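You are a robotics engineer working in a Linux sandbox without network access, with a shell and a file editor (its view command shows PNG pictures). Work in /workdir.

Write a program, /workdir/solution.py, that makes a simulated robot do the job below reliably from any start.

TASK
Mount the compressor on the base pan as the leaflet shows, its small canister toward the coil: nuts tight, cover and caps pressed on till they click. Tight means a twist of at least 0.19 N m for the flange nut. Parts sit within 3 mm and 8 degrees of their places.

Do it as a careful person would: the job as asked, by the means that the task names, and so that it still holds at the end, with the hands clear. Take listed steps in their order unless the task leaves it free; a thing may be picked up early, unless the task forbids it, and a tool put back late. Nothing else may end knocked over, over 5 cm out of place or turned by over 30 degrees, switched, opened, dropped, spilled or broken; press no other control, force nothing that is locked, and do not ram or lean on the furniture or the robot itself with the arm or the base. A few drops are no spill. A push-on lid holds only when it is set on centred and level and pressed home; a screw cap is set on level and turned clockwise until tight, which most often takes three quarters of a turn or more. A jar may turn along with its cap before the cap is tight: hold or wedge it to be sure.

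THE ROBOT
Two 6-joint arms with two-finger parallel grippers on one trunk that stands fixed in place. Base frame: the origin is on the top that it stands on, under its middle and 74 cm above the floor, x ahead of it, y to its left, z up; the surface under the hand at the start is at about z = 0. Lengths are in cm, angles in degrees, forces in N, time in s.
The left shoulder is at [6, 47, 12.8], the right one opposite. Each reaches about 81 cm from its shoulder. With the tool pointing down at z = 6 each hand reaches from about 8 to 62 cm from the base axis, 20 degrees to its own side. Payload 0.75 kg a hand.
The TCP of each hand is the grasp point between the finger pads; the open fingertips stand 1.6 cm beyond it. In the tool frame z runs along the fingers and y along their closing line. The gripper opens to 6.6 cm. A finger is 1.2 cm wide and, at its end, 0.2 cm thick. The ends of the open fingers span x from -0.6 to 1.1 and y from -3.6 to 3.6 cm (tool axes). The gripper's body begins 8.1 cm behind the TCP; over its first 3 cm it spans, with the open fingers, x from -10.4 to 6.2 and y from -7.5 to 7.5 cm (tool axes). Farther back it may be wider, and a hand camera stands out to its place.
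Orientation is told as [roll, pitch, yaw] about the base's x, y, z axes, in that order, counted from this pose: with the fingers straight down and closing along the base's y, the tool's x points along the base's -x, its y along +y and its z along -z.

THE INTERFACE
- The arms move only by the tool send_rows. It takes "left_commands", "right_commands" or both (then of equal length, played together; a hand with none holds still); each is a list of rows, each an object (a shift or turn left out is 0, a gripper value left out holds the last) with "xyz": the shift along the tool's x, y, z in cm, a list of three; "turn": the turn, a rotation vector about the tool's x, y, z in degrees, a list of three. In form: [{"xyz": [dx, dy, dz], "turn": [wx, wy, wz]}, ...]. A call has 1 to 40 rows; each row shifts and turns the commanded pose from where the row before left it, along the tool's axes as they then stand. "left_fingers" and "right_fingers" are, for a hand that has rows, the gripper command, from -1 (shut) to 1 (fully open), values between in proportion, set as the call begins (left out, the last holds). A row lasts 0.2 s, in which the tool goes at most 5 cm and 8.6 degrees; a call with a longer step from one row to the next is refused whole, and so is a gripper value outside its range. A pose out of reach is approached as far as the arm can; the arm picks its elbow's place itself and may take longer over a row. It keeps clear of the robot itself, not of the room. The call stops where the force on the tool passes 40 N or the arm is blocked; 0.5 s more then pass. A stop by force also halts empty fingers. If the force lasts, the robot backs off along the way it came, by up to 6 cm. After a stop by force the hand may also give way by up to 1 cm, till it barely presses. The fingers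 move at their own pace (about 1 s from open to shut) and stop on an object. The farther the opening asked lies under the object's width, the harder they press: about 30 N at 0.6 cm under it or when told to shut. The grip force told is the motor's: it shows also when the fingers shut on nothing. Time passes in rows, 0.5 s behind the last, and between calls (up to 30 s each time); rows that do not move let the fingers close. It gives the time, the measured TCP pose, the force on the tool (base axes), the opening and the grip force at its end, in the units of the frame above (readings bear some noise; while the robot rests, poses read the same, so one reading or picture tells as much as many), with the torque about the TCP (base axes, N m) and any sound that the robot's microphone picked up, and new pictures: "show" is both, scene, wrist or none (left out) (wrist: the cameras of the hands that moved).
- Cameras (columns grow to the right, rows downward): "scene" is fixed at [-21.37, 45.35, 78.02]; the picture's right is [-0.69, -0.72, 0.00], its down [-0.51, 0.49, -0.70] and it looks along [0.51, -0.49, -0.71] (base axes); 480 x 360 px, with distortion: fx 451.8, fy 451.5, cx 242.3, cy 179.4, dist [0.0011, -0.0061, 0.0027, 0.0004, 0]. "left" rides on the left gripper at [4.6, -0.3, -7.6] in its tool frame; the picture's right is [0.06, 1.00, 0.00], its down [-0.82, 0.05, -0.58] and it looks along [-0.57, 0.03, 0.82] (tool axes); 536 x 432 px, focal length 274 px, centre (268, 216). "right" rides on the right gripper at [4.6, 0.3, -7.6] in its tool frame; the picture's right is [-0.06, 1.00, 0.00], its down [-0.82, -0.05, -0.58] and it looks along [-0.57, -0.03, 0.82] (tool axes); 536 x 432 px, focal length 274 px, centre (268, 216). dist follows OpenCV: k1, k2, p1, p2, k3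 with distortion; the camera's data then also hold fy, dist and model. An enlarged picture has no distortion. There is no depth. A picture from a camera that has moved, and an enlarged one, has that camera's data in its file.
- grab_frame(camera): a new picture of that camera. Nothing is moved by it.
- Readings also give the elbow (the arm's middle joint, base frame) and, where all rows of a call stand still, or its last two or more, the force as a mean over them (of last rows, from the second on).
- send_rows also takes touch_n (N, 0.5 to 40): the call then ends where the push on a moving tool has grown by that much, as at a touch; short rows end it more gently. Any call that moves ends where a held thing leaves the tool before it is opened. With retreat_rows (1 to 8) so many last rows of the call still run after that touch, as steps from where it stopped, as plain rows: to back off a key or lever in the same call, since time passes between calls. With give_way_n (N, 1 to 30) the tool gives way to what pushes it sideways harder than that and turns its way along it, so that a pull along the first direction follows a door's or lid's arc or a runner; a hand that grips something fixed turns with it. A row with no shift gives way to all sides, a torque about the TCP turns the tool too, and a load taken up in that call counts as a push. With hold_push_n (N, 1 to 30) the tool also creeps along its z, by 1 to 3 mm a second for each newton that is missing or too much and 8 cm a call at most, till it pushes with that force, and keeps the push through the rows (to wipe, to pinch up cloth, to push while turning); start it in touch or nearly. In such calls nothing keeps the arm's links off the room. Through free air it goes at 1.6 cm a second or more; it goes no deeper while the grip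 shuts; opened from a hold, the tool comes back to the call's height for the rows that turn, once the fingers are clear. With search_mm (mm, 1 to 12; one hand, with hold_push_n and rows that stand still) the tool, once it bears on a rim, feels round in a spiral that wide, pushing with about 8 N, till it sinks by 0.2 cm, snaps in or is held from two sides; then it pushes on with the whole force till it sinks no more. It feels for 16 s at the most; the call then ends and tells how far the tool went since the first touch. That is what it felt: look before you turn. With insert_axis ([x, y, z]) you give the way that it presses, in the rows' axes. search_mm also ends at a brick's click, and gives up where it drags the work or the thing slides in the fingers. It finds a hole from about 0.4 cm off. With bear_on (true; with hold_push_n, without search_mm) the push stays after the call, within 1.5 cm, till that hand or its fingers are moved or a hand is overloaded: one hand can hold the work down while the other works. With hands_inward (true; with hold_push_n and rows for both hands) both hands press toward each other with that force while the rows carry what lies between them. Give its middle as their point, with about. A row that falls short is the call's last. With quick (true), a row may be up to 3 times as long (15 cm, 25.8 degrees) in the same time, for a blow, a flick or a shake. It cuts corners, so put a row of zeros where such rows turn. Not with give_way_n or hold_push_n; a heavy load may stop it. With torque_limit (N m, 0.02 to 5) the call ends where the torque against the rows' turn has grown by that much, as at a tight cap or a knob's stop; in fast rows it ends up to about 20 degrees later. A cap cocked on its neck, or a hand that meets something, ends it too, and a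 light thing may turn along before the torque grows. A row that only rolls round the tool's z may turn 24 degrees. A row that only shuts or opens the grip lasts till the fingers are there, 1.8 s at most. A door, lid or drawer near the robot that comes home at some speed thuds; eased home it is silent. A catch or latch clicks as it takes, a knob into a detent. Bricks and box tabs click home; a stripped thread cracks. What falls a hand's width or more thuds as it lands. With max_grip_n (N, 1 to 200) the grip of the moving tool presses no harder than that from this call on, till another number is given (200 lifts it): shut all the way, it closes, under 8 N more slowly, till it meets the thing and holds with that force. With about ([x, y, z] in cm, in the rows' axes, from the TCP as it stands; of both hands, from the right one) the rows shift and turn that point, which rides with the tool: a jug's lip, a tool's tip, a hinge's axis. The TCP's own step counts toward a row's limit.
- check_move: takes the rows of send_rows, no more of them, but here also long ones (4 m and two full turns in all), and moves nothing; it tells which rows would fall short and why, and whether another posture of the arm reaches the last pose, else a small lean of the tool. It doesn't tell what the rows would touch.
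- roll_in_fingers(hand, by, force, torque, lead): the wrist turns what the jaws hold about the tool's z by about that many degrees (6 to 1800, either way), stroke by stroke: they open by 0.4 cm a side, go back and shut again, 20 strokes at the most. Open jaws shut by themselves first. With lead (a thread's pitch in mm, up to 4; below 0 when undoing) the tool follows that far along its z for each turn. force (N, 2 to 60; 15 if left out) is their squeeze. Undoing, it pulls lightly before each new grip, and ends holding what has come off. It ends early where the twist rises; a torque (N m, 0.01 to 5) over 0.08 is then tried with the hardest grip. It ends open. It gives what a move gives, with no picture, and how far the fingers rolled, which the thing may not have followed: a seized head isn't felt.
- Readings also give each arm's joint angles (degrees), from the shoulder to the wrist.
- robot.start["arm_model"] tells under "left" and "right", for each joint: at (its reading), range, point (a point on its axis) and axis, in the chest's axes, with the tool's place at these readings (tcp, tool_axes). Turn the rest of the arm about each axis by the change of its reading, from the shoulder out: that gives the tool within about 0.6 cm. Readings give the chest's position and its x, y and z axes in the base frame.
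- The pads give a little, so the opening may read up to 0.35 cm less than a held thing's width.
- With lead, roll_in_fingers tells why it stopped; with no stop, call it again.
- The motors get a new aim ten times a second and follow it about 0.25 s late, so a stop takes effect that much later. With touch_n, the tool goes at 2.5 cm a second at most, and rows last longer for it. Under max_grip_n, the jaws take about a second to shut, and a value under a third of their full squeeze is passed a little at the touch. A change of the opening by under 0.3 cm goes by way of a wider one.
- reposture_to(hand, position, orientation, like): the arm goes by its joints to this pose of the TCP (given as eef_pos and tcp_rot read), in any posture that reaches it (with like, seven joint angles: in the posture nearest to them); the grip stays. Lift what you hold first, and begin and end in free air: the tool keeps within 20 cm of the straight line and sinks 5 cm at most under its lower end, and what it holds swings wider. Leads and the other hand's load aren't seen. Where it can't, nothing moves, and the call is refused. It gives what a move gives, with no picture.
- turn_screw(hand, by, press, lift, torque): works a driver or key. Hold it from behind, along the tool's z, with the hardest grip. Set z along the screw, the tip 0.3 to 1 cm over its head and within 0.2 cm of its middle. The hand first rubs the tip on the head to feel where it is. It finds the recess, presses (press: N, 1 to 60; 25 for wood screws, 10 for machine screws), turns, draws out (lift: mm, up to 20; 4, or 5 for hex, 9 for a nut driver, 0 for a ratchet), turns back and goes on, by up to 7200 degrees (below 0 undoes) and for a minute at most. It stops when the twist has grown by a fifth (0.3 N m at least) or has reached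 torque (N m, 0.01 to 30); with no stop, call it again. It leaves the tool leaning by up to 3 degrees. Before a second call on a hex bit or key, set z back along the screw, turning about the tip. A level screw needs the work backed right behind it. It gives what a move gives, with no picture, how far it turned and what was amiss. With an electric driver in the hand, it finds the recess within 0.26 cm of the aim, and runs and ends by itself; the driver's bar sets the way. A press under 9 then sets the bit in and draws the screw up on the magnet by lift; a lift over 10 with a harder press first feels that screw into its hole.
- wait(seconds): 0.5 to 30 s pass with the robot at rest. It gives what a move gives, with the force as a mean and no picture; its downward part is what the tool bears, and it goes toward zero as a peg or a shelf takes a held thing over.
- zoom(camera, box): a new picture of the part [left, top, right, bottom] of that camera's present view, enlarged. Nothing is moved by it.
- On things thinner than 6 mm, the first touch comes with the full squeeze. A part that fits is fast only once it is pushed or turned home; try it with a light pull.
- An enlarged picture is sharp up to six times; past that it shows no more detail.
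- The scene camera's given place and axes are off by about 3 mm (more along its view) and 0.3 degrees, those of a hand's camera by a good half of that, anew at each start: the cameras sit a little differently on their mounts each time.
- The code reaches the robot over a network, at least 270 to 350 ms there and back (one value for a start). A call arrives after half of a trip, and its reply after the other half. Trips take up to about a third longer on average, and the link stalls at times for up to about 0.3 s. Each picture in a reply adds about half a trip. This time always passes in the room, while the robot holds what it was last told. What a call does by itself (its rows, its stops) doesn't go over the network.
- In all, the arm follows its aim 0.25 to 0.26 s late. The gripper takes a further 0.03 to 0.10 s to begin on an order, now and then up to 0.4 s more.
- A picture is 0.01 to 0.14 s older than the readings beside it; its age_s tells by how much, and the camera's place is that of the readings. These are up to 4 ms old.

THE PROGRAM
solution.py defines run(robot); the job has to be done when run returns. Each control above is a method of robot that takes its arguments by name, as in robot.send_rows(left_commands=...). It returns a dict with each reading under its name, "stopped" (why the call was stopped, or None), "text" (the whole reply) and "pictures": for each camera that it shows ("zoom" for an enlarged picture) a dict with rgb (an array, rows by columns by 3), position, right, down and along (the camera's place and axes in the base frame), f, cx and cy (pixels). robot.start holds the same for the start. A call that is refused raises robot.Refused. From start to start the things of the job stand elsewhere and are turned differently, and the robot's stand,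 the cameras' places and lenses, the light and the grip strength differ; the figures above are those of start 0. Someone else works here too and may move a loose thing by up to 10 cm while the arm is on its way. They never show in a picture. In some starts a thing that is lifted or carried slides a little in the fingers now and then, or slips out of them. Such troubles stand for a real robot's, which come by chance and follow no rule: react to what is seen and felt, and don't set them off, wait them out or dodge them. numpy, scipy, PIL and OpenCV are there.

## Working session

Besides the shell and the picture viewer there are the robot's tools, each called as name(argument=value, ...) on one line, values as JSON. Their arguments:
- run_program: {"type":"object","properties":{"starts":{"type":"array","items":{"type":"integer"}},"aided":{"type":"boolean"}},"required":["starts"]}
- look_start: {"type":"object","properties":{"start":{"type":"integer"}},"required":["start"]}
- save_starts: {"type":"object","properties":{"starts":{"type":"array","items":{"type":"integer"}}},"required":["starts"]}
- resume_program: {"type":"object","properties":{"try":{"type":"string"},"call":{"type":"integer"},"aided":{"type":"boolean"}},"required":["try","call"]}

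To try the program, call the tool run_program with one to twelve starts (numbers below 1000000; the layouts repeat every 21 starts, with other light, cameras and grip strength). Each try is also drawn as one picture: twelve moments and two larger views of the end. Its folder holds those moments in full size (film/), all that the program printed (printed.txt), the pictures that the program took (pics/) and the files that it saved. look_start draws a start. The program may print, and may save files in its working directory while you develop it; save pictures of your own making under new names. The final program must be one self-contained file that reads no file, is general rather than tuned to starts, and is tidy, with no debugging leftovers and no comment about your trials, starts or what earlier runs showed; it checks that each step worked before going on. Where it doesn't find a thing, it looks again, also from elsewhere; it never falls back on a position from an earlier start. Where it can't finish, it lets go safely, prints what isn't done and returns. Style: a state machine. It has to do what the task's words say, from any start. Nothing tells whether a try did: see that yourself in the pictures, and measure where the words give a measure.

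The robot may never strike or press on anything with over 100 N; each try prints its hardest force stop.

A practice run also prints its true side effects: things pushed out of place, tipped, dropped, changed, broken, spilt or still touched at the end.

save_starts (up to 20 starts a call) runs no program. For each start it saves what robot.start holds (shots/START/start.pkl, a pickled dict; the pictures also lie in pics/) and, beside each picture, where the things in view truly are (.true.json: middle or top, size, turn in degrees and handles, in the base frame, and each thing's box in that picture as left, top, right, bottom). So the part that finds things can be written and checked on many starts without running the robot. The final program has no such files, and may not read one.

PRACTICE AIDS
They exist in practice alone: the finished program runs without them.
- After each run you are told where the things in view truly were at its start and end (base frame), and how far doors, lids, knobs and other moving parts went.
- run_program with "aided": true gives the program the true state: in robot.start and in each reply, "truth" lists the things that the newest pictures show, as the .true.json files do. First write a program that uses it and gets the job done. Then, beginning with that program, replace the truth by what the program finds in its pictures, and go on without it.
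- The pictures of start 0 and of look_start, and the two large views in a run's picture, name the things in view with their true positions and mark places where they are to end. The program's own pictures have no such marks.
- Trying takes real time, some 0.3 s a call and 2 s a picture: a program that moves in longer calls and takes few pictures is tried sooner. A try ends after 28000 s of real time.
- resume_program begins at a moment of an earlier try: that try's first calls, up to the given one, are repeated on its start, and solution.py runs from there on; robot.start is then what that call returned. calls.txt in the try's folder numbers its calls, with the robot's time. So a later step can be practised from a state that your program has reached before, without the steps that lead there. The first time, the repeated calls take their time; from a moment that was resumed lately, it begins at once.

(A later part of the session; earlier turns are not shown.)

```bash
cd /workdir && cat src/f_scene.py
```

```text
# ---------------------------------------------------------------- what is where

GREYS = ("dark", "dim", "grey", "pale")
# How far a thing may be from where it is expected: three shifts and three turns.
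STANDING, ANY_YAW = (1.0, 1.0, 0.02, 0.2, 0.2), 8.0
IN_FINGERS = (0.25, 0.05, 0.2, 1.5, 3.0, 2.5)
SHAKEN = (0.25, 0.25, 0.1, 0.2, 0.2, 1.0)
DRAGGED = (0.5, 0.5, 0.1, 0.3, 0.3, 3.5)
SHOVED = (2.5, 2.5, 0.1, 0.3, 0.3, 5.0)
SEATED = (0.3, 0.3, 0.2, 1.0, 1.0, 1.5)
TOUCHED = (0.5, 0.5, 0.1, 0.5, 0.5, 7.0)


@dataclass(eq=False)
class Part:
    """A thing on the table. While a hand holds it, its grip is its pose in that tool's frame."""
    kind: Kind
    mark: Mark
    grip: np.ndarray = None
    seat: Seat = None
    real: bool = False
    touched: bool = False

    @property
    def pose(self):
        return self.mark.seen

    @property
    def middle(self):
        return apply(self.pose, (0, 0, self.kind.height / 2))

    def solids(self):
        pose = self.pose
        return [solid.at(pose) for solid in self.kind.shape.solids]


def on_mat(places, rim=0):
    return (np.abs(places[..., 0] - 27) < 38 - rim) & (np.abs(places[..., 1]) < 64 - rim)


TABLE = np.stack(np.meshgrid(np.arange(-10, 65), np.arange(-63, 64), 0.0, indexing="ij"), axis=-1)[:, :, 0]
SPOTS = TABLE.reshape(-1, 3)


def robot_solids():
    """The camera's pole and the feet of both arms."""
    pieces = [cylinder(5.6, 0, 5), cylinder(4.4, 5, 10), cylinder(1.9, 10, 90)]
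    for x, y, _ in SHOULDERS.values():
        pieces += [cylinder(10.5, 0, 1.2, x, y), cylinder(7, 0, 17, x, y), box(x - 21, x, y - 7, y + 7, 0, 9)]
    return [Solid(piece) for piece in pieces]


def colours_of(view):
    """A mask for each colour, with the white balance taken from the green mat."""
    rows, columns = np.mgrid[0:view.rgb.shape[0]:4, 0:view.rgb.shape[1]:4]
    some = view.smooth[::4, ::4]
    mat = on_mat(view.on_level(np.stack([columns, rows], axis=-1), 0)) & (view.clear[::4, ::4] > 0)
    mat &= (some[..., 1] > 1.12 * some[..., 0]) & (some[..., 1] > 0.9 * some[..., 2]) & (some[..., 1] > 60)
    balance = np.median(some[mat], axis=0) if mat.sum() > 100 else (118, 160, 139)
    red, green, blue = np.moveaxis(view.smooth / balance * (0.74, 1, 0.87), -1, 0)
    grey = (red > 0.84 * green) & (red < 1.2 * green) & (blue > 0.74 * green)
    black = np.maximum(red, blue) < 0.27
    return {"mat": (red < 0.84 * green) & (blue > 0.72 * green) & (blue < 1.05 * green) & (green > 0.38),
            "dark": black | (grey & (green < 0.64)),
            "dim": np.where(green < 0.64, 1, 0.5) * (black | grey),
            "grey": black | grey,
            "pale": grey & (green > 0.8),
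            "red": (red > 1.4 * green) & (blue > 0.72 * green),
            "brass": (red > green) & (blue < 0.68 * green),
            "yellow": (red > 0.92 * green) & (blue < 0.8 * green) & (green > 0.4),
            "blue": (blue > 1.2 * green) & (blue > 1.5 * red) & (blue > 0.3)}


def patches(view, colours, kind):
    """The places of the patches that have a kind's colour and size, each with a merit."""
    labels, _ = ndimage.label(ndimage.binary_closing(colours[kind.colour]) & (view.clear > 0))
    found = []
    for number, window in enumerate(ndimage.find_objects(labels), 1):
        window = tuple(slice(max(0, side.start - 7), side.stop + 7) for side in window)
        patch = labels[window] == number
        pixel = np.argwhere(patch).mean(axis=0)[::-1] + (window[1].start, window[0].start)
        place = view.on_level(pixel, 0.7 * kind.height)
        ray = apply(inverse(view.camera), place)
        size = patch.sum() * ray[2] ** 3 / np.linalg.norm(ray) / view.f ** 2 / (kind.width * kind.height)
        if patch.sum() < 8 or not 0.4 < size < 2.6 or not on_mat(place):
            continue
        distance = ndimage.distance_transform_edt(~patch)
        ground = colours["mat"] | (colours["grey"] & ~colours[kind.colour])
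        alone = (ground[window] & (view.clear[window] > 0))[(distance > 4) & (distance < 7)].mean()
        if alone > (0.6 if kind.colour in GREYS else 0.3):
            merit = alone ** 3 * np.exp(-4 * np.log(size / 1.2) ** 2) * min(1, 40 / np.linalg.norm(ray)) ** 2
            found.append((merit, place * (1, 1, 0)))
    return found


def share_of(views, colour, points):
    """For each row of points, the share of its clear sights in which it has a colour."""
    hits = sights = 0
    for view, colours in views:
        placed = apply(inverse(view.camera), points)
        pixels = view.project(placed)
        clear = (view.at(view.clear, pixels) > 0) & (placed[..., 2] > 3)
        hits, sights = hits + (clear * view.at(colours[colour], pixels)).mean(axis=-1), sights + clear.mean(axis=-1)
    return hits / (sights + 0.3)


def find_columns(views, colour, heights, radius, foot):
    """The likeliest poses on the mat for something that fills a column with a colour and has a grey foot."""
    shares = share_of(views, colour, SPOTS[:, None] + np.concatenate([circle(radius, z, count=5) for z in heights]))
    shares *= np.minimum(1, 0.3 + share_of(views, "grey", SPOTS[:, None] + circle(foot, 0.5, count=8)))
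    shares *= np.minimum(1, 0.5 + share_of(views, "mat", SPOTS[:, None] + circle(9, count=8))) * on_mat(SPOTS, 7)
    while shares.max() > 0.35:
        near = np.linalg.norm(SPOTS - SPOTS[shares.argmax()], axis=1) < 4
        yield frame(SPOTS[near & (shares > 0.9 * shares.max())].mean(axis=0))
        shares[near] = 0


def find_oblongs(views, depth, width, yaws):
    """The likeliest pose, if there is any, for a pale oblong that has the mat before it and at its ends."""
    paleness = share_of(views, "pale", TABLE[:, :, None]) - share_of(views, "mat", TABLE[:, :, None])
    offsets = np.moveaxis(np.mgrid[-27:28, -27:28, 0:1], 0, -1)[:, :, 0]
    found = [(0.35, [])]
    for yaw in yaws:
        x, y, _ = np.moveaxis(apply(turn(z=-yaw), offsets), -1, 0)
        inside = (np.abs(x) < depth / 2) & (np.abs(y) < width / 2)
        ends = (np.abs(x) < depth / 2) & (np.abs(np.abs(y) - width / 2 - 2) < 2)
        front = (np.abs(x + depth / 2 + 1.5) < 1.5) & (np.abs(y) < width / 2)
        kernel = 0.5 * inside / inside.sum() - 0.25 * ends / ends.sum() - 0.25 * front / front.sum()
        scores = cv2.filter2D(paleness, -1, kernel, borderType=cv2.BORDER_CONSTANT)
        found.append((scores.max(), [upright(SPOTS[scores.argmax()], yaw)]))
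    return max(found, key=lambda match: match[0])[1]


def mask(views, solids, margin):
    for (view, _), solid in itertools.product(views, solids):
        view.hide(apply(inverse(view.camera), swollen(solid.corners, margin)))


def solids_of(parts):
    return [solid for part in parts for solid in part.solids()]


class Scene:
    """What is known of the things on the table, and the looking that keeps it true."""

    def __init__(self, arms):
        self.calibration = Calibration(arms)
        self.fixtures, self.parts, self.mirages = robot_solids(), [], defaultdict(list)
        self.bare, self.dropped = np.zeros((0, 3)), set()

    def the(self, kind):
        return next((part for part in self.parts if part.kind is kind), None)

    def knows(self, *kinds):
        """Whether things of these kinds have been made out by their edges."""
        return all(self.the(kind) and self.the(kind).real for kind in kinds)

    def loose(self, kind):
        return [part for part in self.parts if part.kind.name == kind.name and part.seat is None]

    def open_seats(self):
        return [seat for seat in SEATS if all(part.seat is not seat for part in self.parts)]

    def forget(self, part):
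        self.parts.remove(part)
        if part.touched:
            self.dropped.add(part.kind.name)
        elif not part.real:
            self.mirages[part.kind].append(part.middle)

    def where(self, seat):
        return self.the(seat.host).pose @ seat.pose if seat.host else seat.pose

    def sits(self, part, seat):
        """Whether a part is on a seat; a nut may be anywhere on its thread."""
        offset = apply(inverse(self.where(seat)), part.pose[:3, 3])
        highest = seat.mouth if seat.threaded else min(0.6, 0.8 * seat.mouth)
        return apart(offset, ORIGIN) < 0.35 and offset[2] < highest

    def solids(self, *without):
        return self.fixtures + solids_of(part for part in self.parts if part.grip is None and part not in without)

    def floor_at(self, place):
        """The height of the mat, the pan's floor or the rack at a place."""
        floors = [part.solids()[0] for part in self.parts if part.kind in (PAN, RACK)]
        under = [floor for floor in floors if floor.distance(np.r_[place[:2], floor.middle[2]]) < 0]
        return max([0.0] + [floor.corners[:, 2].max() for floor in under])

    def standing(self, kind, pose):
        """The mark for a thing that stands on whatever is under a pose."""
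        pose = upright((*pose[:2, 3], self.floor_at(pose[:3, 3])), yaw_of(pose))
        return Mark(pose, STANDING + (ANY_YAW if kind.period else 0.01 if kind.hold else 3,))

    def enter(self, kind, pose):
        self.parts.append(Part(kind, self.standing(kind, pose)))
        return self.parts[-1]

    def view(self, arm, about=None, margin=0.0):
        """A new picture; it is enlarged around points in the camera's frame, if there are any."""
        (focal, centre, size), window = arm.lens, None
        if about is not None:
            pixels = centre + focal * about[:, :2] / np.maximum(about[:, 2:], 1)
            rim = margin * focal / np.maximum(about[:, 2:], 5)
            low, high = (pixels - rim).min(axis=0).clip(0, size), (pixels + rim).max(axis=0).clip(0, size)
            span = np.ceil(np.clip(((high - low) / size).max(), 1 / 6, 1) * size)
            corner = np.clip((low + high - span) // 2, 0, size - span)
            window = [int(value) for value in (*corner, *corner + span)]
        view = View(arm.picture(window), arm)
        for corners in finger_corners(arm.width):
            view.hide(apply(inverse(arm.mount), swollen(corners, 0.05)))
        return view

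    @staticmethod
    def find_fingers(arm):
        """Finds the camera's true place on the hand from where the fingertips show."""
        covariance = np.diag([0.15, 0.15, 0.3, 0.2, 0.2, 0.2]) ** 2
        fit = View(arm.picture(), arm).fit(fingers_shape(arm.width), [inverse(arm.told_mount)], covariance)
        if fit.quality > 0.7:
            arm.mount = inverse(fit.pose)

    def close_up(self, arm, kind, pose, margin):
        """A picture of a part at a pose in the tool's frame. Only a dark part is lost against the fingers behind it."""
        into_camera = inverse(arm.mount)
        view = self.view(arm, apply(into_camera @ pose, kind.shape.points), margin)
        if kind.colour not in (GROMMET.colour, COMPRESSOR.colour, NUT.colour):
            view.clear[2:-2, 2:-2] = 1
            view.blockers = [Solid(corners).at(into_camera) for corners in finger_corners(arm.width + 0.4)]
        return view

    @staticmethod
    def fit_near(view, kind, poses, spread):
        """Fits a part near some poses in the tool's frame."""
        into_camera = inverse(view.arm.mount)
        spread = twice(into_camera) @ spread
        return view.fit(kind.shape, [into_camera @ pose for pose in poses], spread @ spread.T)

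    def find_held(self, arm):
        """Measures how the fingers hold a part, which may have slid in them; tells whether it was made out."""
        kind, grip = arm.held.kind, arm.held.grip
        view = self.close_up(arm, kind, grip, 0.9)
        fit = self.fit_near(view, kind, [grip], 0.6 * np.diag(IN_FINGERS))
        if fit.quality < kind.least_quality + 0.25:
            slides = [grip @ shift(z=-slide) for slide in np.arange(0, min(2, kind.height / 2), 0.35)]
            fit = fit.or_better(self.fit_near(view, kind, slides, 1.5 * np.diag(IN_FINGERS)), 0.05)
        if fit.shows(kind):
            arm.held.grip = arm.mount @ fit.pose
        return fit.shows(kind)

    def find_on_stud(self, arm, nut, seat):
        """Measures a nut that stands between the open fingers, and takes the pan to have slid along with it."""
        into_tool = inverse(arm.tool)
        view = self.close_up(arm, NUT, into_tool @ nut.pose, 0.9)
        fit = self.fit_near(view, NUT, [into_tool @ nut.pose], twice(into_tool) * (0.3, 0.3, 0.15, 0.2, 0.2, 25))
        if fit.shows(NUT):
            pose = view.camera @ fit.pose
            nut.mark = Mark(upright(pose[:3, 3], yaw_of(pose)), SEATED)
            self.mount(drift=(pose - self.where(seat))[:2, 3])
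        return fit.shows(NUT)

    def mount(self, part=None, seat=None, drift=(0, 0)):
        """Notes a part on its seat. All that is mounted rides on the pan, which may have been pushed a little."""
        pan, compressor = self.the(PAN), self.the(COMPRESSOR)
        pose = pan.pose
        if compressor and compressor.seat and not pan.mark.latest:
            pose = compressor.pose @ inverse(compressor.seat.pose)
        pan.mark = Mark(upright((*pose[:2, 3] + drift, PAN_FEET), yaw_of(pose)), SHAKEN)
        if part:
            part.seat = seat
        for seat, part in itertools.product(SEATS, self.parts):
            if part.seat is seat:
                part.mark = Mark(self.where(seat), SEATED)

    def follow_pan(self, arm):
        """Measures where the pan has got to, by the compressor on it or by its own edges."""
        self.mount()
        view, pan, compressor = self.view(arm), self.the(PAN), self.the(COMPRESSOR)
        part = compressor if compressor and compressor.seat else pan
        for spread in (DRAGGED, SHOVED, DRAGGED):
            part.mark = Mark(part.pose, spread)
            pan.real = self.find(view, part)
            if pan.real and part.mark.latest.quality > part.kind.least_quality + 0.15:
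                break
        self.mount()

    def match(self, view, part, shape=None):
        """Fits a part to a picture near where it should be; gives the fit, and whether that has it turned otherwise."""
        kind, mark, into_camera = part.kind, part.mark, inverse(view.camera)
        guess, covariance = self.calibration.predict(view, mark)
        step = 120 if kind is COMPRESSOR and not part.seat else 360
        if mark.latest is None and mark.spread[5] == ANY_YAW:
            step = 15
        guesses = [guess @ turn(z=yaw) for yaw in np.arange(0, max(1, kind.period), step)]
        view.blockers = [solid.at(into_camera) for solid in self.solids(part)]
        view.blockers += [solid.at(inverse(view.arm.mount) @ view.arm.held.grip) for solid in view.arm.held_solids()]
        fit = view.fit(shape or kind.shape, guesses, covariance, 4 if mark.latest and step == 360 else 8)
        if fit.quality < kind.least_quality + 0.1:
            freer = covariance + np.diag(np.repeat([0.4, 2.5], 3) ** 2)
            fit = fit.or_better(view.fit(shape or kind.shape, [fit.guess], freer), 0.1)
        return fit, fit.guess is not guesses[0]

    def find(self, view, part, shape=None):
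        """Tells whether a picture shows a part near where it should be, and learns from that."""
        fit, turned = self.match(view, part, shape)
        if fit.shows(part.kind):
            if turned:
                part.mark = Mark(view.camera @ fit.guess, part.mark.spread)
            self.calibration.add(part.mark, fit)
            part.real = True
        return fit.shows(part.kind)

    def find_any_way_up(self, views, part):
        """Finds the way up that suits some pictures of a part best; tells whether any does."""
        def evidence(trial):
            return sum((fit.quality - 0.35) * fit.length for fit, _ in (self.match(view, trial) for view in views))

        self.parts.remove(part)
        trials = []
        for kind, view in itertools.product(WAYS_UP[part.kind], views):
            fit, _ = self.match(view, Part(kind, self.standing(kind, part.pose)))
            if fit.shows(kind):
                trials.append(Part(kind, Mark(self.standing(kind, view.camera @ fit.pose).pose, TOUCHED)))
        best = max(trials, key=evidence, default=part)
        part.kind, part.mark = best.kind if best.kind.fallen else part.kind, best.mark
        self.parts.append(part)
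        for view in views:
            self.find(view, part)
        return part.real

    def view_of(self, arm, part, shape=None):
        points = apply(inverse(arm.tool @ arm.mount) @ part.pose, (shape or part.kind.shape).points)
        return self.view(arm, points, 0.8 if part.mark.latest else 0.8 + 2 * part.mark.spread[0])

    def look(self, arm, part, shape=None):
        return self.find(self.view_of(arm, part, shape), part, shape)

    def find_pan(self, view):
        """Finds the pan by its blue coil, wherever it stands."""
        labels, count = ndimage.label(ndimage.binary_closing(colours_of(view)["blue"] & (view.clear > 0), iterations=2))
        if count:
            coil = view.on_level(np.argwhere(labels == np.bincount(labels.ravel())[1:].argmax() + 1)[:, ::-1], 4.5)
            known, self.parts = self.parts, [part for part in self.parts if part.kind is not PAN and not part.seat]
            for yaw in sorted(range(-90, 91, 10), key=abs):
                pose = upright(coil.mean(axis=0) * (1, 1, 0), yaw) @ shift(-8, 0, PAN_FEET)
                pan = Part(PAN, Mark(pose, (2.5, 2.5, 0.01, 0.05, 0.05, 2)))
                if self.find(view, pan):
                    known = [pan] + [part for part in known if part.kind is not PAN]
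                    break
            self.parts = known

    def confirm(self, views, kind, poses):
        """Enters a large thing at the first of some poses that its edges bear out, or else at the likeliest."""
        found = self.loose(kind)
        self.parts = [part for part in self.parts if part not in found]
        poses = (pose for pose in poses if all(apart(pose[:3, 3], mirage) > 3 for mirage in self.mirages[kind]))
        for pose in itertools.islice(poses, 3):
            found.append(Part(kind, self.standing(kind, pose)))
            points = np.concatenate([(solid.corners + solid.middle) / 2 for solid in found[-1].solids()])
            for view, _ in sorted(views, key=lambda pair: -share_of([pair], kind.colour, points))[:3]:
                self.find(view, found[-1])
            if found[-1].real:
                break
        if found:
            self.parts.append(max(found, key=lambda part: part.real))

    def find_fixtures(self, views):
        """Notes the leaflet, the nut driver and the rack, to keep clear of them, and where the mat is bare."""
        if not len(self.bare):
            self.bare = SPOTS[(share_of(views, "mat", SPOTS[:, None]) > 0.5) & on_mat(SPOTS, 10)]
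        if not self.knows(LEAFLET):
            self.confirm(views, LEAFLET, [pose @ shift(-2) for pose in find_oblongs(views, 3, 42, range(-44, 45, 2))])
            mask(views, solids_of(self.loose(LEAFLET)), 0.7)
        if not self.knows(DRIVER):
            self.confirm(views, DRIVER, find_columns(views, DRIVER.colour, (12, 13.5, 15, 16.5), 0.7, 2.2))
            mask(views, solids_of(self.loose(DRIVER)), 0.7)
        if not self.knows(RACK):
            self.confirm(views, RACK, find_oblongs(views, 3.6, 15, range(-90, 90, 10)))

    def is_taken(self, kind, place):
        """Whether a patch at a place is accounted for."""
        if any(apart(place, mirage) < 2 for mirage in self.mirages[kind]):
            return True
        if kind in (COVER, PROTECTOR) and self.the(RACK) and self.the(RACK).solids()[0].distance(place) < 1:
            return True
        alike = GREYS if kind.colour in GREYS else (kind.colour,)
        return any(apart(place, part.middle) < (7.5 if part.kind is COMPRESSOR else part.kind.width / 2 + 1.2)
                   for part in self.parts if part.kind.colour in alike and part.kind.hold)

    def find_parts(self, views):
        """Enters the job's parts, as far as they are missing and the pictures show them."""
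        if not self.the(COMPRESSOR):
            self.confirm(views, COMPRESSOR, find_columns(views, COMPRESSOR.colour, (1.5, 3.5, 5.5, 7.5), 1.9, 1.9))
            mask(views, solids_of(self.loose(COMPRESSOR)), 0.7)
        for kind in (COVER, GROMMET, NUT, PROTECTOR, BLUE_CAP, RED_CAP):
            found = [patch for view, colours in views for patch in patches(view, colours, kind)]
            while len(self.loose(kind)) < sum(seat.kind is kind for seat in self.open_seats()):
                found = [patch for patch in found if not self.is_taken(kind, patch[1])]
                if not found:
                    break
                groups = [[patch for patch in found if apart(patch[1], place) < 1.8] for _, place in found]
                merits, places = zip(*max(groups, key=lambda group: sum(merit for merit, _ in group)))
                self.enter(kind, frame(np.average(places, axis=0, weights=merits)))

    def take_stock(self, views):
        """Enters all that is missing, as far as some pictures show it."""
        views = [(view, colours_of(view)) for view in views]
        if not self.knows(PAN):
            for view, _ in sorted(views, key=lambda pair: -np.sum(pair[1]["blue"] & (pair[0].clear > 0)))[:6]:
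                self.find(view, self.the(PAN)) if self.knows(PAN) else self.find_pan(view)
            if any(part.seat for part in self.parts):
                self.mount()
        large = self.solids(*[part for part in self.parts if part.kind.height < 3 or not part.real])
        mask(views, [solid for solid in large if solid.middle[2] > 0.45 or not self.the(COMPRESSOR)], 0.3)
        self.find_fixtures(views)
        self.find_parts(views)
```

```bash
cd /workdir && cat src/d_arm.py src/e_estimate.py
```

```text
# ---------------------------------------------------------------- the arms

SHOULDERS = {"left": np.array([6.0, 47.0, 12.76]), "right": np.array([6.0, -47.0, 12.76])}
LINKS = ((0, 0, 0), (0, 0, 0), (6, 0, 30), (0, 0, 30), (0, 0, 0), (0, 0, 0))
JOINT_AXES = (2, 1, 1, 2, 1, 2)
HAND_LENGTH, WIDEST = 19.94, 6.6
STIFFNESS = np.radians([43, 265, 227, 78, 37, 10.4])  # N m for each degree that a joint's command leads
JOINT_RANGE = np.array([[-170, -100, 26, -120, 12, -171], [170, 68, 155, 120, 124, 171]])
# What may be amiss with an arm: its joints' zeros, its stand, its hand, its sag and its sag under a load.
ERROR_SPREAD = np.r_[1.2, 0.6, 0.6, 3.5, 2.5, 3.5, 0.7, 0.7, 0.4, 0.15, 0.15, 0.01,
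                     0.06, 0.06, 0.1, 0.2, 0.2, 0.01, 0.2, 0.2, 0.3, 0.08, 0.08, 0.13]


def joint_frames(joints):
    """The frames of the six joints and of the tool, counted from the shoulder."""
    frames = [np.eye(4)]
    for link, axis, angle in zip(LINKS, JOINT_AXES, joints):
        frames.append(frames[-1] @ frame(link, rotation(np.eye(3)[axis] * angle)))
    return frames[1:] + [frames[-1] @ shift(z=HAND_LENGTH)]


def joints_at(tool):
    """The joint angles for a tool pose counted from the shoulder; beyond reach the arm points to it."""
    wrist = tool[:3, 3] - HAND_LENGTH * tool[:3, 2]
    upper, lower, crank = np.linalg.norm(LINKS[2]), LINKS[3][2], np.arctan2(LINKS[2][0], LINKS[2][2])
    bend = np.arccos(np.clip((wrist @ wrist - upper ** 2 - lower ** 2) / (2 * upper * lower), -1, 0.985))
    stoop = np.arctan2(np.hypot(*wrist[:2]), wrist[2]) - np.arctan2(lower * np.sin(bend), upper + lower * np.cos(bend))
    hand = (rotation((0, 0, bearing(wrist))) @ rotation((0, np.degrees(stoop + bend), 0))).T @ tool[:3, :3]
    return np.degrees([np.arctan2(wrist[1], wrist[0]), stoop - crank, bend + crank, np.arctan2(hand[1, 2], hand[0, 2]),
                       np.arccos(np.clip(hand[2, 2], -1, 1)), np.arctan2(hand[2, 1], -hand[2, 0])])


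def sag_at(joints, load):
    """How far each joint hangs beyond its command under the arm's weight and a load."""
    frames = joint_frames(joints)
    levers = np.diff([frames[index][:3, 3] @ frames[0][:3, 0] for index in (1, 2, 3, 6)]) / 30
    sag = np.zeros(6)
    sag[[1, 2, 4]] = np.array([[0.85, 0.71, 0.33], [0, 0.47, 0.07], [0, 0, 0.57]]) @ levers
    sag[[1, 2, 4]] += 0.3 * load * np.cumsum(levers[::-1])[::-1] / STIFFNESS[[1, 2, 4]]
    return sag


def play_at(joints, load):
    """How far each joint's command must lead before friction lets the joint move."""
    return np.array([0.29, 0.055 + 0.57 * sag_at(joints, load)[1], 0.57, 0.12, 0.14, 0.3])


def rows_through(poses):
    """Rows that lead from the first pose through the others, in the figures that the robot keeps."""
    rows, reached = [], poses[0]
    for pose in poses[1:]:
        step = step_of(inverse(reached) @ pose)
        rows.append({"xyz": step[:3].round(2).tolist(), "turn": step[3:].round(1).tolist()})
        reached = reached @ small_pose(rows[-1]["xyz"] + rows[-1]["turn"])
    return rows


def poses_along(start, end, pace):
    """The tool's poses after each row of an even move of the joints."""
    for count in itertools.count(1):
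        poses = [joint_frames(joints)[-1] for joints in np.linspace(start, end, count + 1)]
        steps = np.array([step_of(inverse(before) @ after) for before, after in zip(poses, poses[1:])])
        if (np.linalg.norm(steps.reshape(-1, 2, 3), axis=2) < (pace, 8.2)).all():
            return poses[1:]


class Arm:
    """One arm: its readings, its errors as far as they are known, and the slack that friction leaves."""

    def __init__(self, robot, hand):
        self.robot, self.hand, self.shoulder = robot, hand, SHOULDERS[hand]
        self.errors = np.zeros(len(ERROR_SPREAD))
        self.lead = self.slack = self.bias = np.zeros(6)
        self.load, self.held, self.clicked = 0.0, None, False
        self.read(robot.start)
        self.read_mount()

    def read(self, reply):
        roll, pitch, yaw = reply[f"{self.hand}_tcp_rot"]
        place = np.array(reply[f"{self.hand}_eef_pos"]) - self.shoulder
        self.joints = joints_at(nudge(upright(place, yaw) @ turn(y=pitch) @ turn(x=roll) @ turn(y=180), self.bias))
        self.width, self.reply = reply[f"{self.hand}_gripper_width"], reply
        for sound in re.findall(r"\b(snap|click|pop)\b", reply["text"].partition("heard:")[2].partition("\n")[0]):
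            self.clicked = sound != "pop"

    def read_mount(self):
        """Takes the camera's place on the hand, as the robot tells it, from the last reply."""
        picture = self.reply["pictures"][self.hand]
        self.lens = picture["f"], np.array([picture["cx"], picture["cy"]]), np.array(picture["rgb"].shape[1::-1])
        self.told_mount = inverse(frame(self.shoulder) @ joint_frames(self.joints)[-1]) @ camera_of(picture)
        self.mount = self.told_mount

    @property
    def holds(self):
        return self.held is not None and self.width > 0.5 * self.held.kind.width

    @property
    def twist(self):
        """The torque against a clockwise turn, in N m, with the joints' friction in it."""
        return self.reply[f"{self.hand}_torque"][2]

    @property
    def resisted(self):
        return "torque" in str(self.reply["stopped"])

    def held_solids(self):
        return self.held.kind.shape.solids if self.held else []

    def rest(self):
        self.read(self.robot.wait(seconds=0.5))
        return self

    def picture(self, window=None):
        """A picture taken at rest. From here on the readings are made to agree with the place that it gives."""
        self.rest()
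        if window is None:
            picture = self.robot.grab_frame(camera=self.hand)["pictures"][self.hand]
        else:
            picture = self.robot.zoom(camera=self.hand, box=window)["pictures"]["zoom"]
        tool = frame(-self.shoulder) @ camera_of(picture) @ inverse(self.told_mount)
        self.bias, self.joints = self.bias + gap(joint_frames(self.joints)[-1], tool), joints_at(tool)
        return picture

    @staticmethod
    def bending(joints, load):
        """How far each joint gives way for a unit of each of the six errors of sag."""
        levers = np.sin(np.radians(np.cumsum(joints[[1, 2, 4]]) + (11, 0, 0)))
        own, borne = np.cumsum((levers * (1, 0.5, 0.15))[::-1])[::-1], np.cumsum(levers[::-1])[::-1] * load
        bending = np.zeros((6, 6))
        bending[[1, 2, 4]] = np.c_[np.diag(own), np.diag(borne)]
        return bending

    def true_frames(self, joints, load):
        stand = frame(self.shoulder) @ small_pose(self.errors[6:12])
        frames = joint_frames(joints + self.errors[:6] + self.bending(joints, load) @ self.errors[18:])
        return [stand @ pose for pose in frames[:-1] + [frames[-1] @ small_pose(self.errors[12:18])]]

    def slopes(self, joints, load, point):
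        """How each error nudges a frame at a point that rides with the hand."""
        frames = self.true_frames(joints, load)

        def about(pose):
            axes = pose[:3, :3]
            return np.block([[axes, np.radians(np.cross(axes.T, point - pose[:3, 3]).T)], [np.zeros((3, 3)), axes]])

        by_joint = np.array([about(pose)[:, 3 + axis] for pose, axis in zip(frames, JOINT_AXES)]).T
        return np.c_[by_joint, about(frame(self.shoulder)), about(frames[-1]), by_joint @ self.bending(joints, load)]

    @property
    def tool(self):
        return self.true_frames(self.joints, self.load)[-1]

    def joints_for(self, tool):
        """The readings at which the tool truly has a pose."""
        stand = frame(self.shoulder) @ small_pose(self.errors[6:12])
        joints = joints_at(inverse(stand) @ tool @ inverse(small_pose(self.errors[12:18]))) - self.errors[:6]
        return joints - self.bending(joints, self.load) @ self.errors[18:]

    def posture(self, tool, lean=0):
        """The joint angles for a tool pose that leans outward, and the more so where it would be out of reach."""
        axis = np.cross(tool[:3, 3] - self.shoulder, UP) / apart(tool[:3, 3], self.shoulder)
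        for angle in range(lean, lean + 46):
            joints = self.joints_for(nudge(tool, np.r_[ORIGIN, angle * axis]))
            if joints[2] > JOINT_RANGE[0, 2] and joints[4] < JOINT_RANGE[1, 4]:
                break
        return np.clip(joints, *JOINT_RANGE)

    def line(self, start, end):
        """The joint angles along a straight line."""
        step = step_of(inverse(start) @ end)
        count = 1 + int(max(np.linalg.norm(step[:3]) / 1.5, np.linalg.norm(step[3:]) / 7))
        return [self.joints_for(start @ small_pose(step * share)) for share in np.linspace(0, 1, count + 1)[1:]]

    @property
    def play(self):
        return play_at(self.joints, self.load)

    @property
    def command(self):
        """The joint angles that the motors are taken to aim at."""
        return self.joints - sag_at(self.joints, self.load) + self.slack

    def send(self, poses, slack=None, width=None, **options):
        """Leads the command through poses; tells whether all rows ran. The slack is that foreseen for their end."""
        if width is not None:
            options[f"{self.hand}_fingers"] = float(np.clip(2 * width / WIDEST - 1, -1, 1))
        rows = rows_through([joint_frames(self.command)[-1]] + poses)
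        for first in range(0, len(rows), 40):
            self.read(self.robot.send_rows(**{f"{self.hand}_commands": rows[first:first + 40]}, **options))
            if self.reply["stopped"] or "out of reach" in self.reply["text"]:
                self.lead = self.slack = np.zeros(6)
                return False
        ahead = joints_at(poses[-1]) + sag_at(self.joints, self.load) - self.joints
        self.lead, self.slack = self.lead - self.slack + ahead, np.clip(ahead, -self.play, self.play)
        if slack is not None:
            self.slack = np.where(np.abs(slack) > 0.9 * self.play, slack, self.slack)
        return True

    def follow(self, path, pace=3.0, **options):
        """Goes through joint angles at up to so many cm a row."""
        poses, command, slack, play = [], self.command, self.slack, play_at(path[-1], self.load)
        for before, after in zip([self.joints] + path, path):
            slack = np.clip(slack + 10 * (after - before), -play, play)
            start, command = command, after - sag_at(after, self.load) + slack
            poses += poses_along(start, command, pace)
        return self.send(poses, slack, **options)

    def glide(self, way, **options):
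        """Shifts the tool without turning it, with the further shift that takes up the joints' play."""
        start, command = joint_frames(self.joints)[-1][:3, 3], joint_frames(self.command)[-1]
        poses, joints, play = [], self.joints, self.play
        for goal in np.linspace(start, start + way, 2 + int(np.linalg.norm(way) / 0.35))[1:]:
            for _ in range(20):
                aim = joints_at(command) + sag_at(joints, self.load)
                reached = np.clip(joints, aim - play, aim + play)
                command = frame(0.6 * (goal - joint_frames(reached)[-1][:3, 3])) @ command
            poses, joints = poses + [command], reached
        return self.send(poses, aim - joints, **options)

    def lower(self, point, place, step=0.25, leeway=0.0):
        """Steers a point of the tool's frame down to a place; gives how far above it the point is held up."""
        self.lead, way, lag = self.slack, place - apply(self.tool, point), 0.0
        while way[2] < -0.05 and lag < 0.2 + step / 2:
            aside = np.hypot(*way[:2]) + 1e-9
            gain = 0 if lag > 0.12 else np.interp(aside - leeway, (0, 0.1, 0.4), (0, 0.045, 0.3)) / aside
            down, height = np.clip(-way[2], min(step, 0.15), step), -way[2]
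            moved = self.glide(way * (gain, gain, 0) - down * UP)
            way = place - apply(self.tool, point)
            lag = max(0, lag + 0.7 * down - height - way[2]) if moved else np.inf
        return -way[2]

    def bring(self, point, place):
        return self.glide(place - apply(self.tool, point))

    def rise(self, height):
        tool, lifts = self.tool, np.arange(0.25, height + 0.1, 0.25)
        return self.follow([self.posture(shift(z=lift) @ tool) for lift in lifts])

    def spin(self, axle, angle, **options):
        """Slowly turns the hand about the z axis of a pose in the tool's frame, and keeps up any push."""
        command, angles = joint_frames(self.command)[-1], np.linspace(0, angle, 1 + round(abs(angle) / 1.5))[1:]
        return self.send([command @ axle @ turn(z=angle) @ inverse(axle) for angle in angles], **options)

    def open(self, width, **options):
        self.send([joint_frames(self.command)[-1]] * 2, width=width, **options)

    def let_go(self, width):
        self.open(width)
        if self.held:
            self.held.grip, self.held, self.load = None, None, 0.0

    def set_lead(self, lead, rows=3):
        commands = self.command + np.linspace(0, lead - self.lead, rows + 1)[1:]
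        done = self.send([joint_frames(command)[-1] for command in commands])
        self.slack = np.clip(self.lead, -self.play, self.play)
        return done

    def push(self, point, force):
        """Strains the joints just so that a point of the tool's frame pushes with a force."""
        torques = np.degrees(force @ self.slopes(self.joints, self.load, apply(self.tool, point))[:3, :6]) / 100
        return self.set_lead(torques / STIFFNESS + np.tanh(torques / 0.5) * self.play)

    def relax(self):
        return self.set_lead(np.zeros(6))


# ---------------------------------------------------------------- calibration

@dataclass(eq=False)
class Mark:
    """A thing for as long as it stays in one place. Its spread tells how far it may be from where it was expected."""
    pose: np.ndarray
    spread: tuple
    latest: Fit = None

    def __post_init__(self):
        self.expected = self.pose

    @property
    def seen(self):
        """The pose as the latest picture gives it, which is the most exact one near that picture's posture."""
        return self.pose if self.latest is None else self.latest.stance.camera @ self.latest.pose


class Calibration:
    """Finds the arms' errors and the marks' poses together, from all the fits so far."""

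    def __init__(self, arms):
        self.arms, self.sightings, self.slots, self.size = arms, [], {}, 0
        for arm in arms:
            self.enter(arm, len(ERROR_SPREAD))
        self.solve()

    def enter(self, unknown, count):
        self.slots[unknown] = np.arange(self.size, self.size + count)
        self.size += count

    @staticmethod
    def wobble(pose):
        """The covariance of what the arms' errors leave unexplained of a pose in a camera's frame."""
        return np.diag(np.repeat([0.035 + 0.0015 * np.linalg.norm(pose[:3, 3]), 0.15], 3) ** 2)

    @staticmethod
    def slopes(stance, mark):
        by_arm = stance.arm.slopes(stance.joints, stance.load, mark.pose[:3, 3])
        return twice(stance.camera).T @ np.c_[-by_arm, np.eye(6)]

    def predict(self, view, mark):
        """A mark's pose in a view's camera, and its covariance."""
        if mark in self.slots:
            index = np.r_[self.slots[view.arm], self.slots[mark]]
            known = self.covariance[np.ix_(index, index)]
        else:
            index = self.slots[view.arm]
            known = block_diag(self.covariance[np.ix_(index, index)], np.diag(np.square(mark.spread)))
        pose, slopes = inverse(view.camera) @ mark.pose, self.slopes(view, mark)
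        return pose, slopes @ known @ slopes.T + self.wobble(pose)

    def add(self, mark, fit):
        if mark not in self.slots:
            self.enter(mark, 6)
        covariance = np.linalg.inv(fit.normal + np.diag(np.repeat([0.1, 1e-3], 3)))
        weight = np.linalg.inv(covariance + self.wobble(fit.pose))
        self.sightings.append((mark, fit, covariance @ fit.right, weight))
        mark.latest = fit
        self.solve()

    def solve(self):
        marks = [unknown for unknown in self.slots if unknown not in self.arms]
        for doubt in (0, 0.1, 0.1):
            firmness = np.concatenate([ERROR_SPREAD] * len(self.arms) + [mark.spread for mark in marks]) ** -2.0
            strain = [-arm.errors for arm in self.arms] + [gap(mark.pose, mark.expected) for mark in marks]
            normal, right = np.diag(firmness), firmness * np.concatenate(strain)
            for mark, fit, offset, weight in self.sightings:
                miss = gap(inverse(fit.stance.camera) @ mark.pose, fit.pose) + offset
                slopes, index = self.slopes(fit.stance, mark), np.r_[self.slots[fit.stance.arm], self.slots[mark]]
                weight = weight / (1 + doubt * miss @ weight @ miss)
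                normal[np.ix_(index, index)] += slopes.T @ weight @ slopes
                right[index] += slopes.T @ weight @ miss
            self.covariance = np.linalg.inv(normal)
            step = self.covariance @ right
            for arm in self.arms:
                arm.errors = arm.errors + step[self.slots[arm]]
            for mark in marks:
                mark.pose = nudge(mark.pose, step[self.slots[mark]])
```

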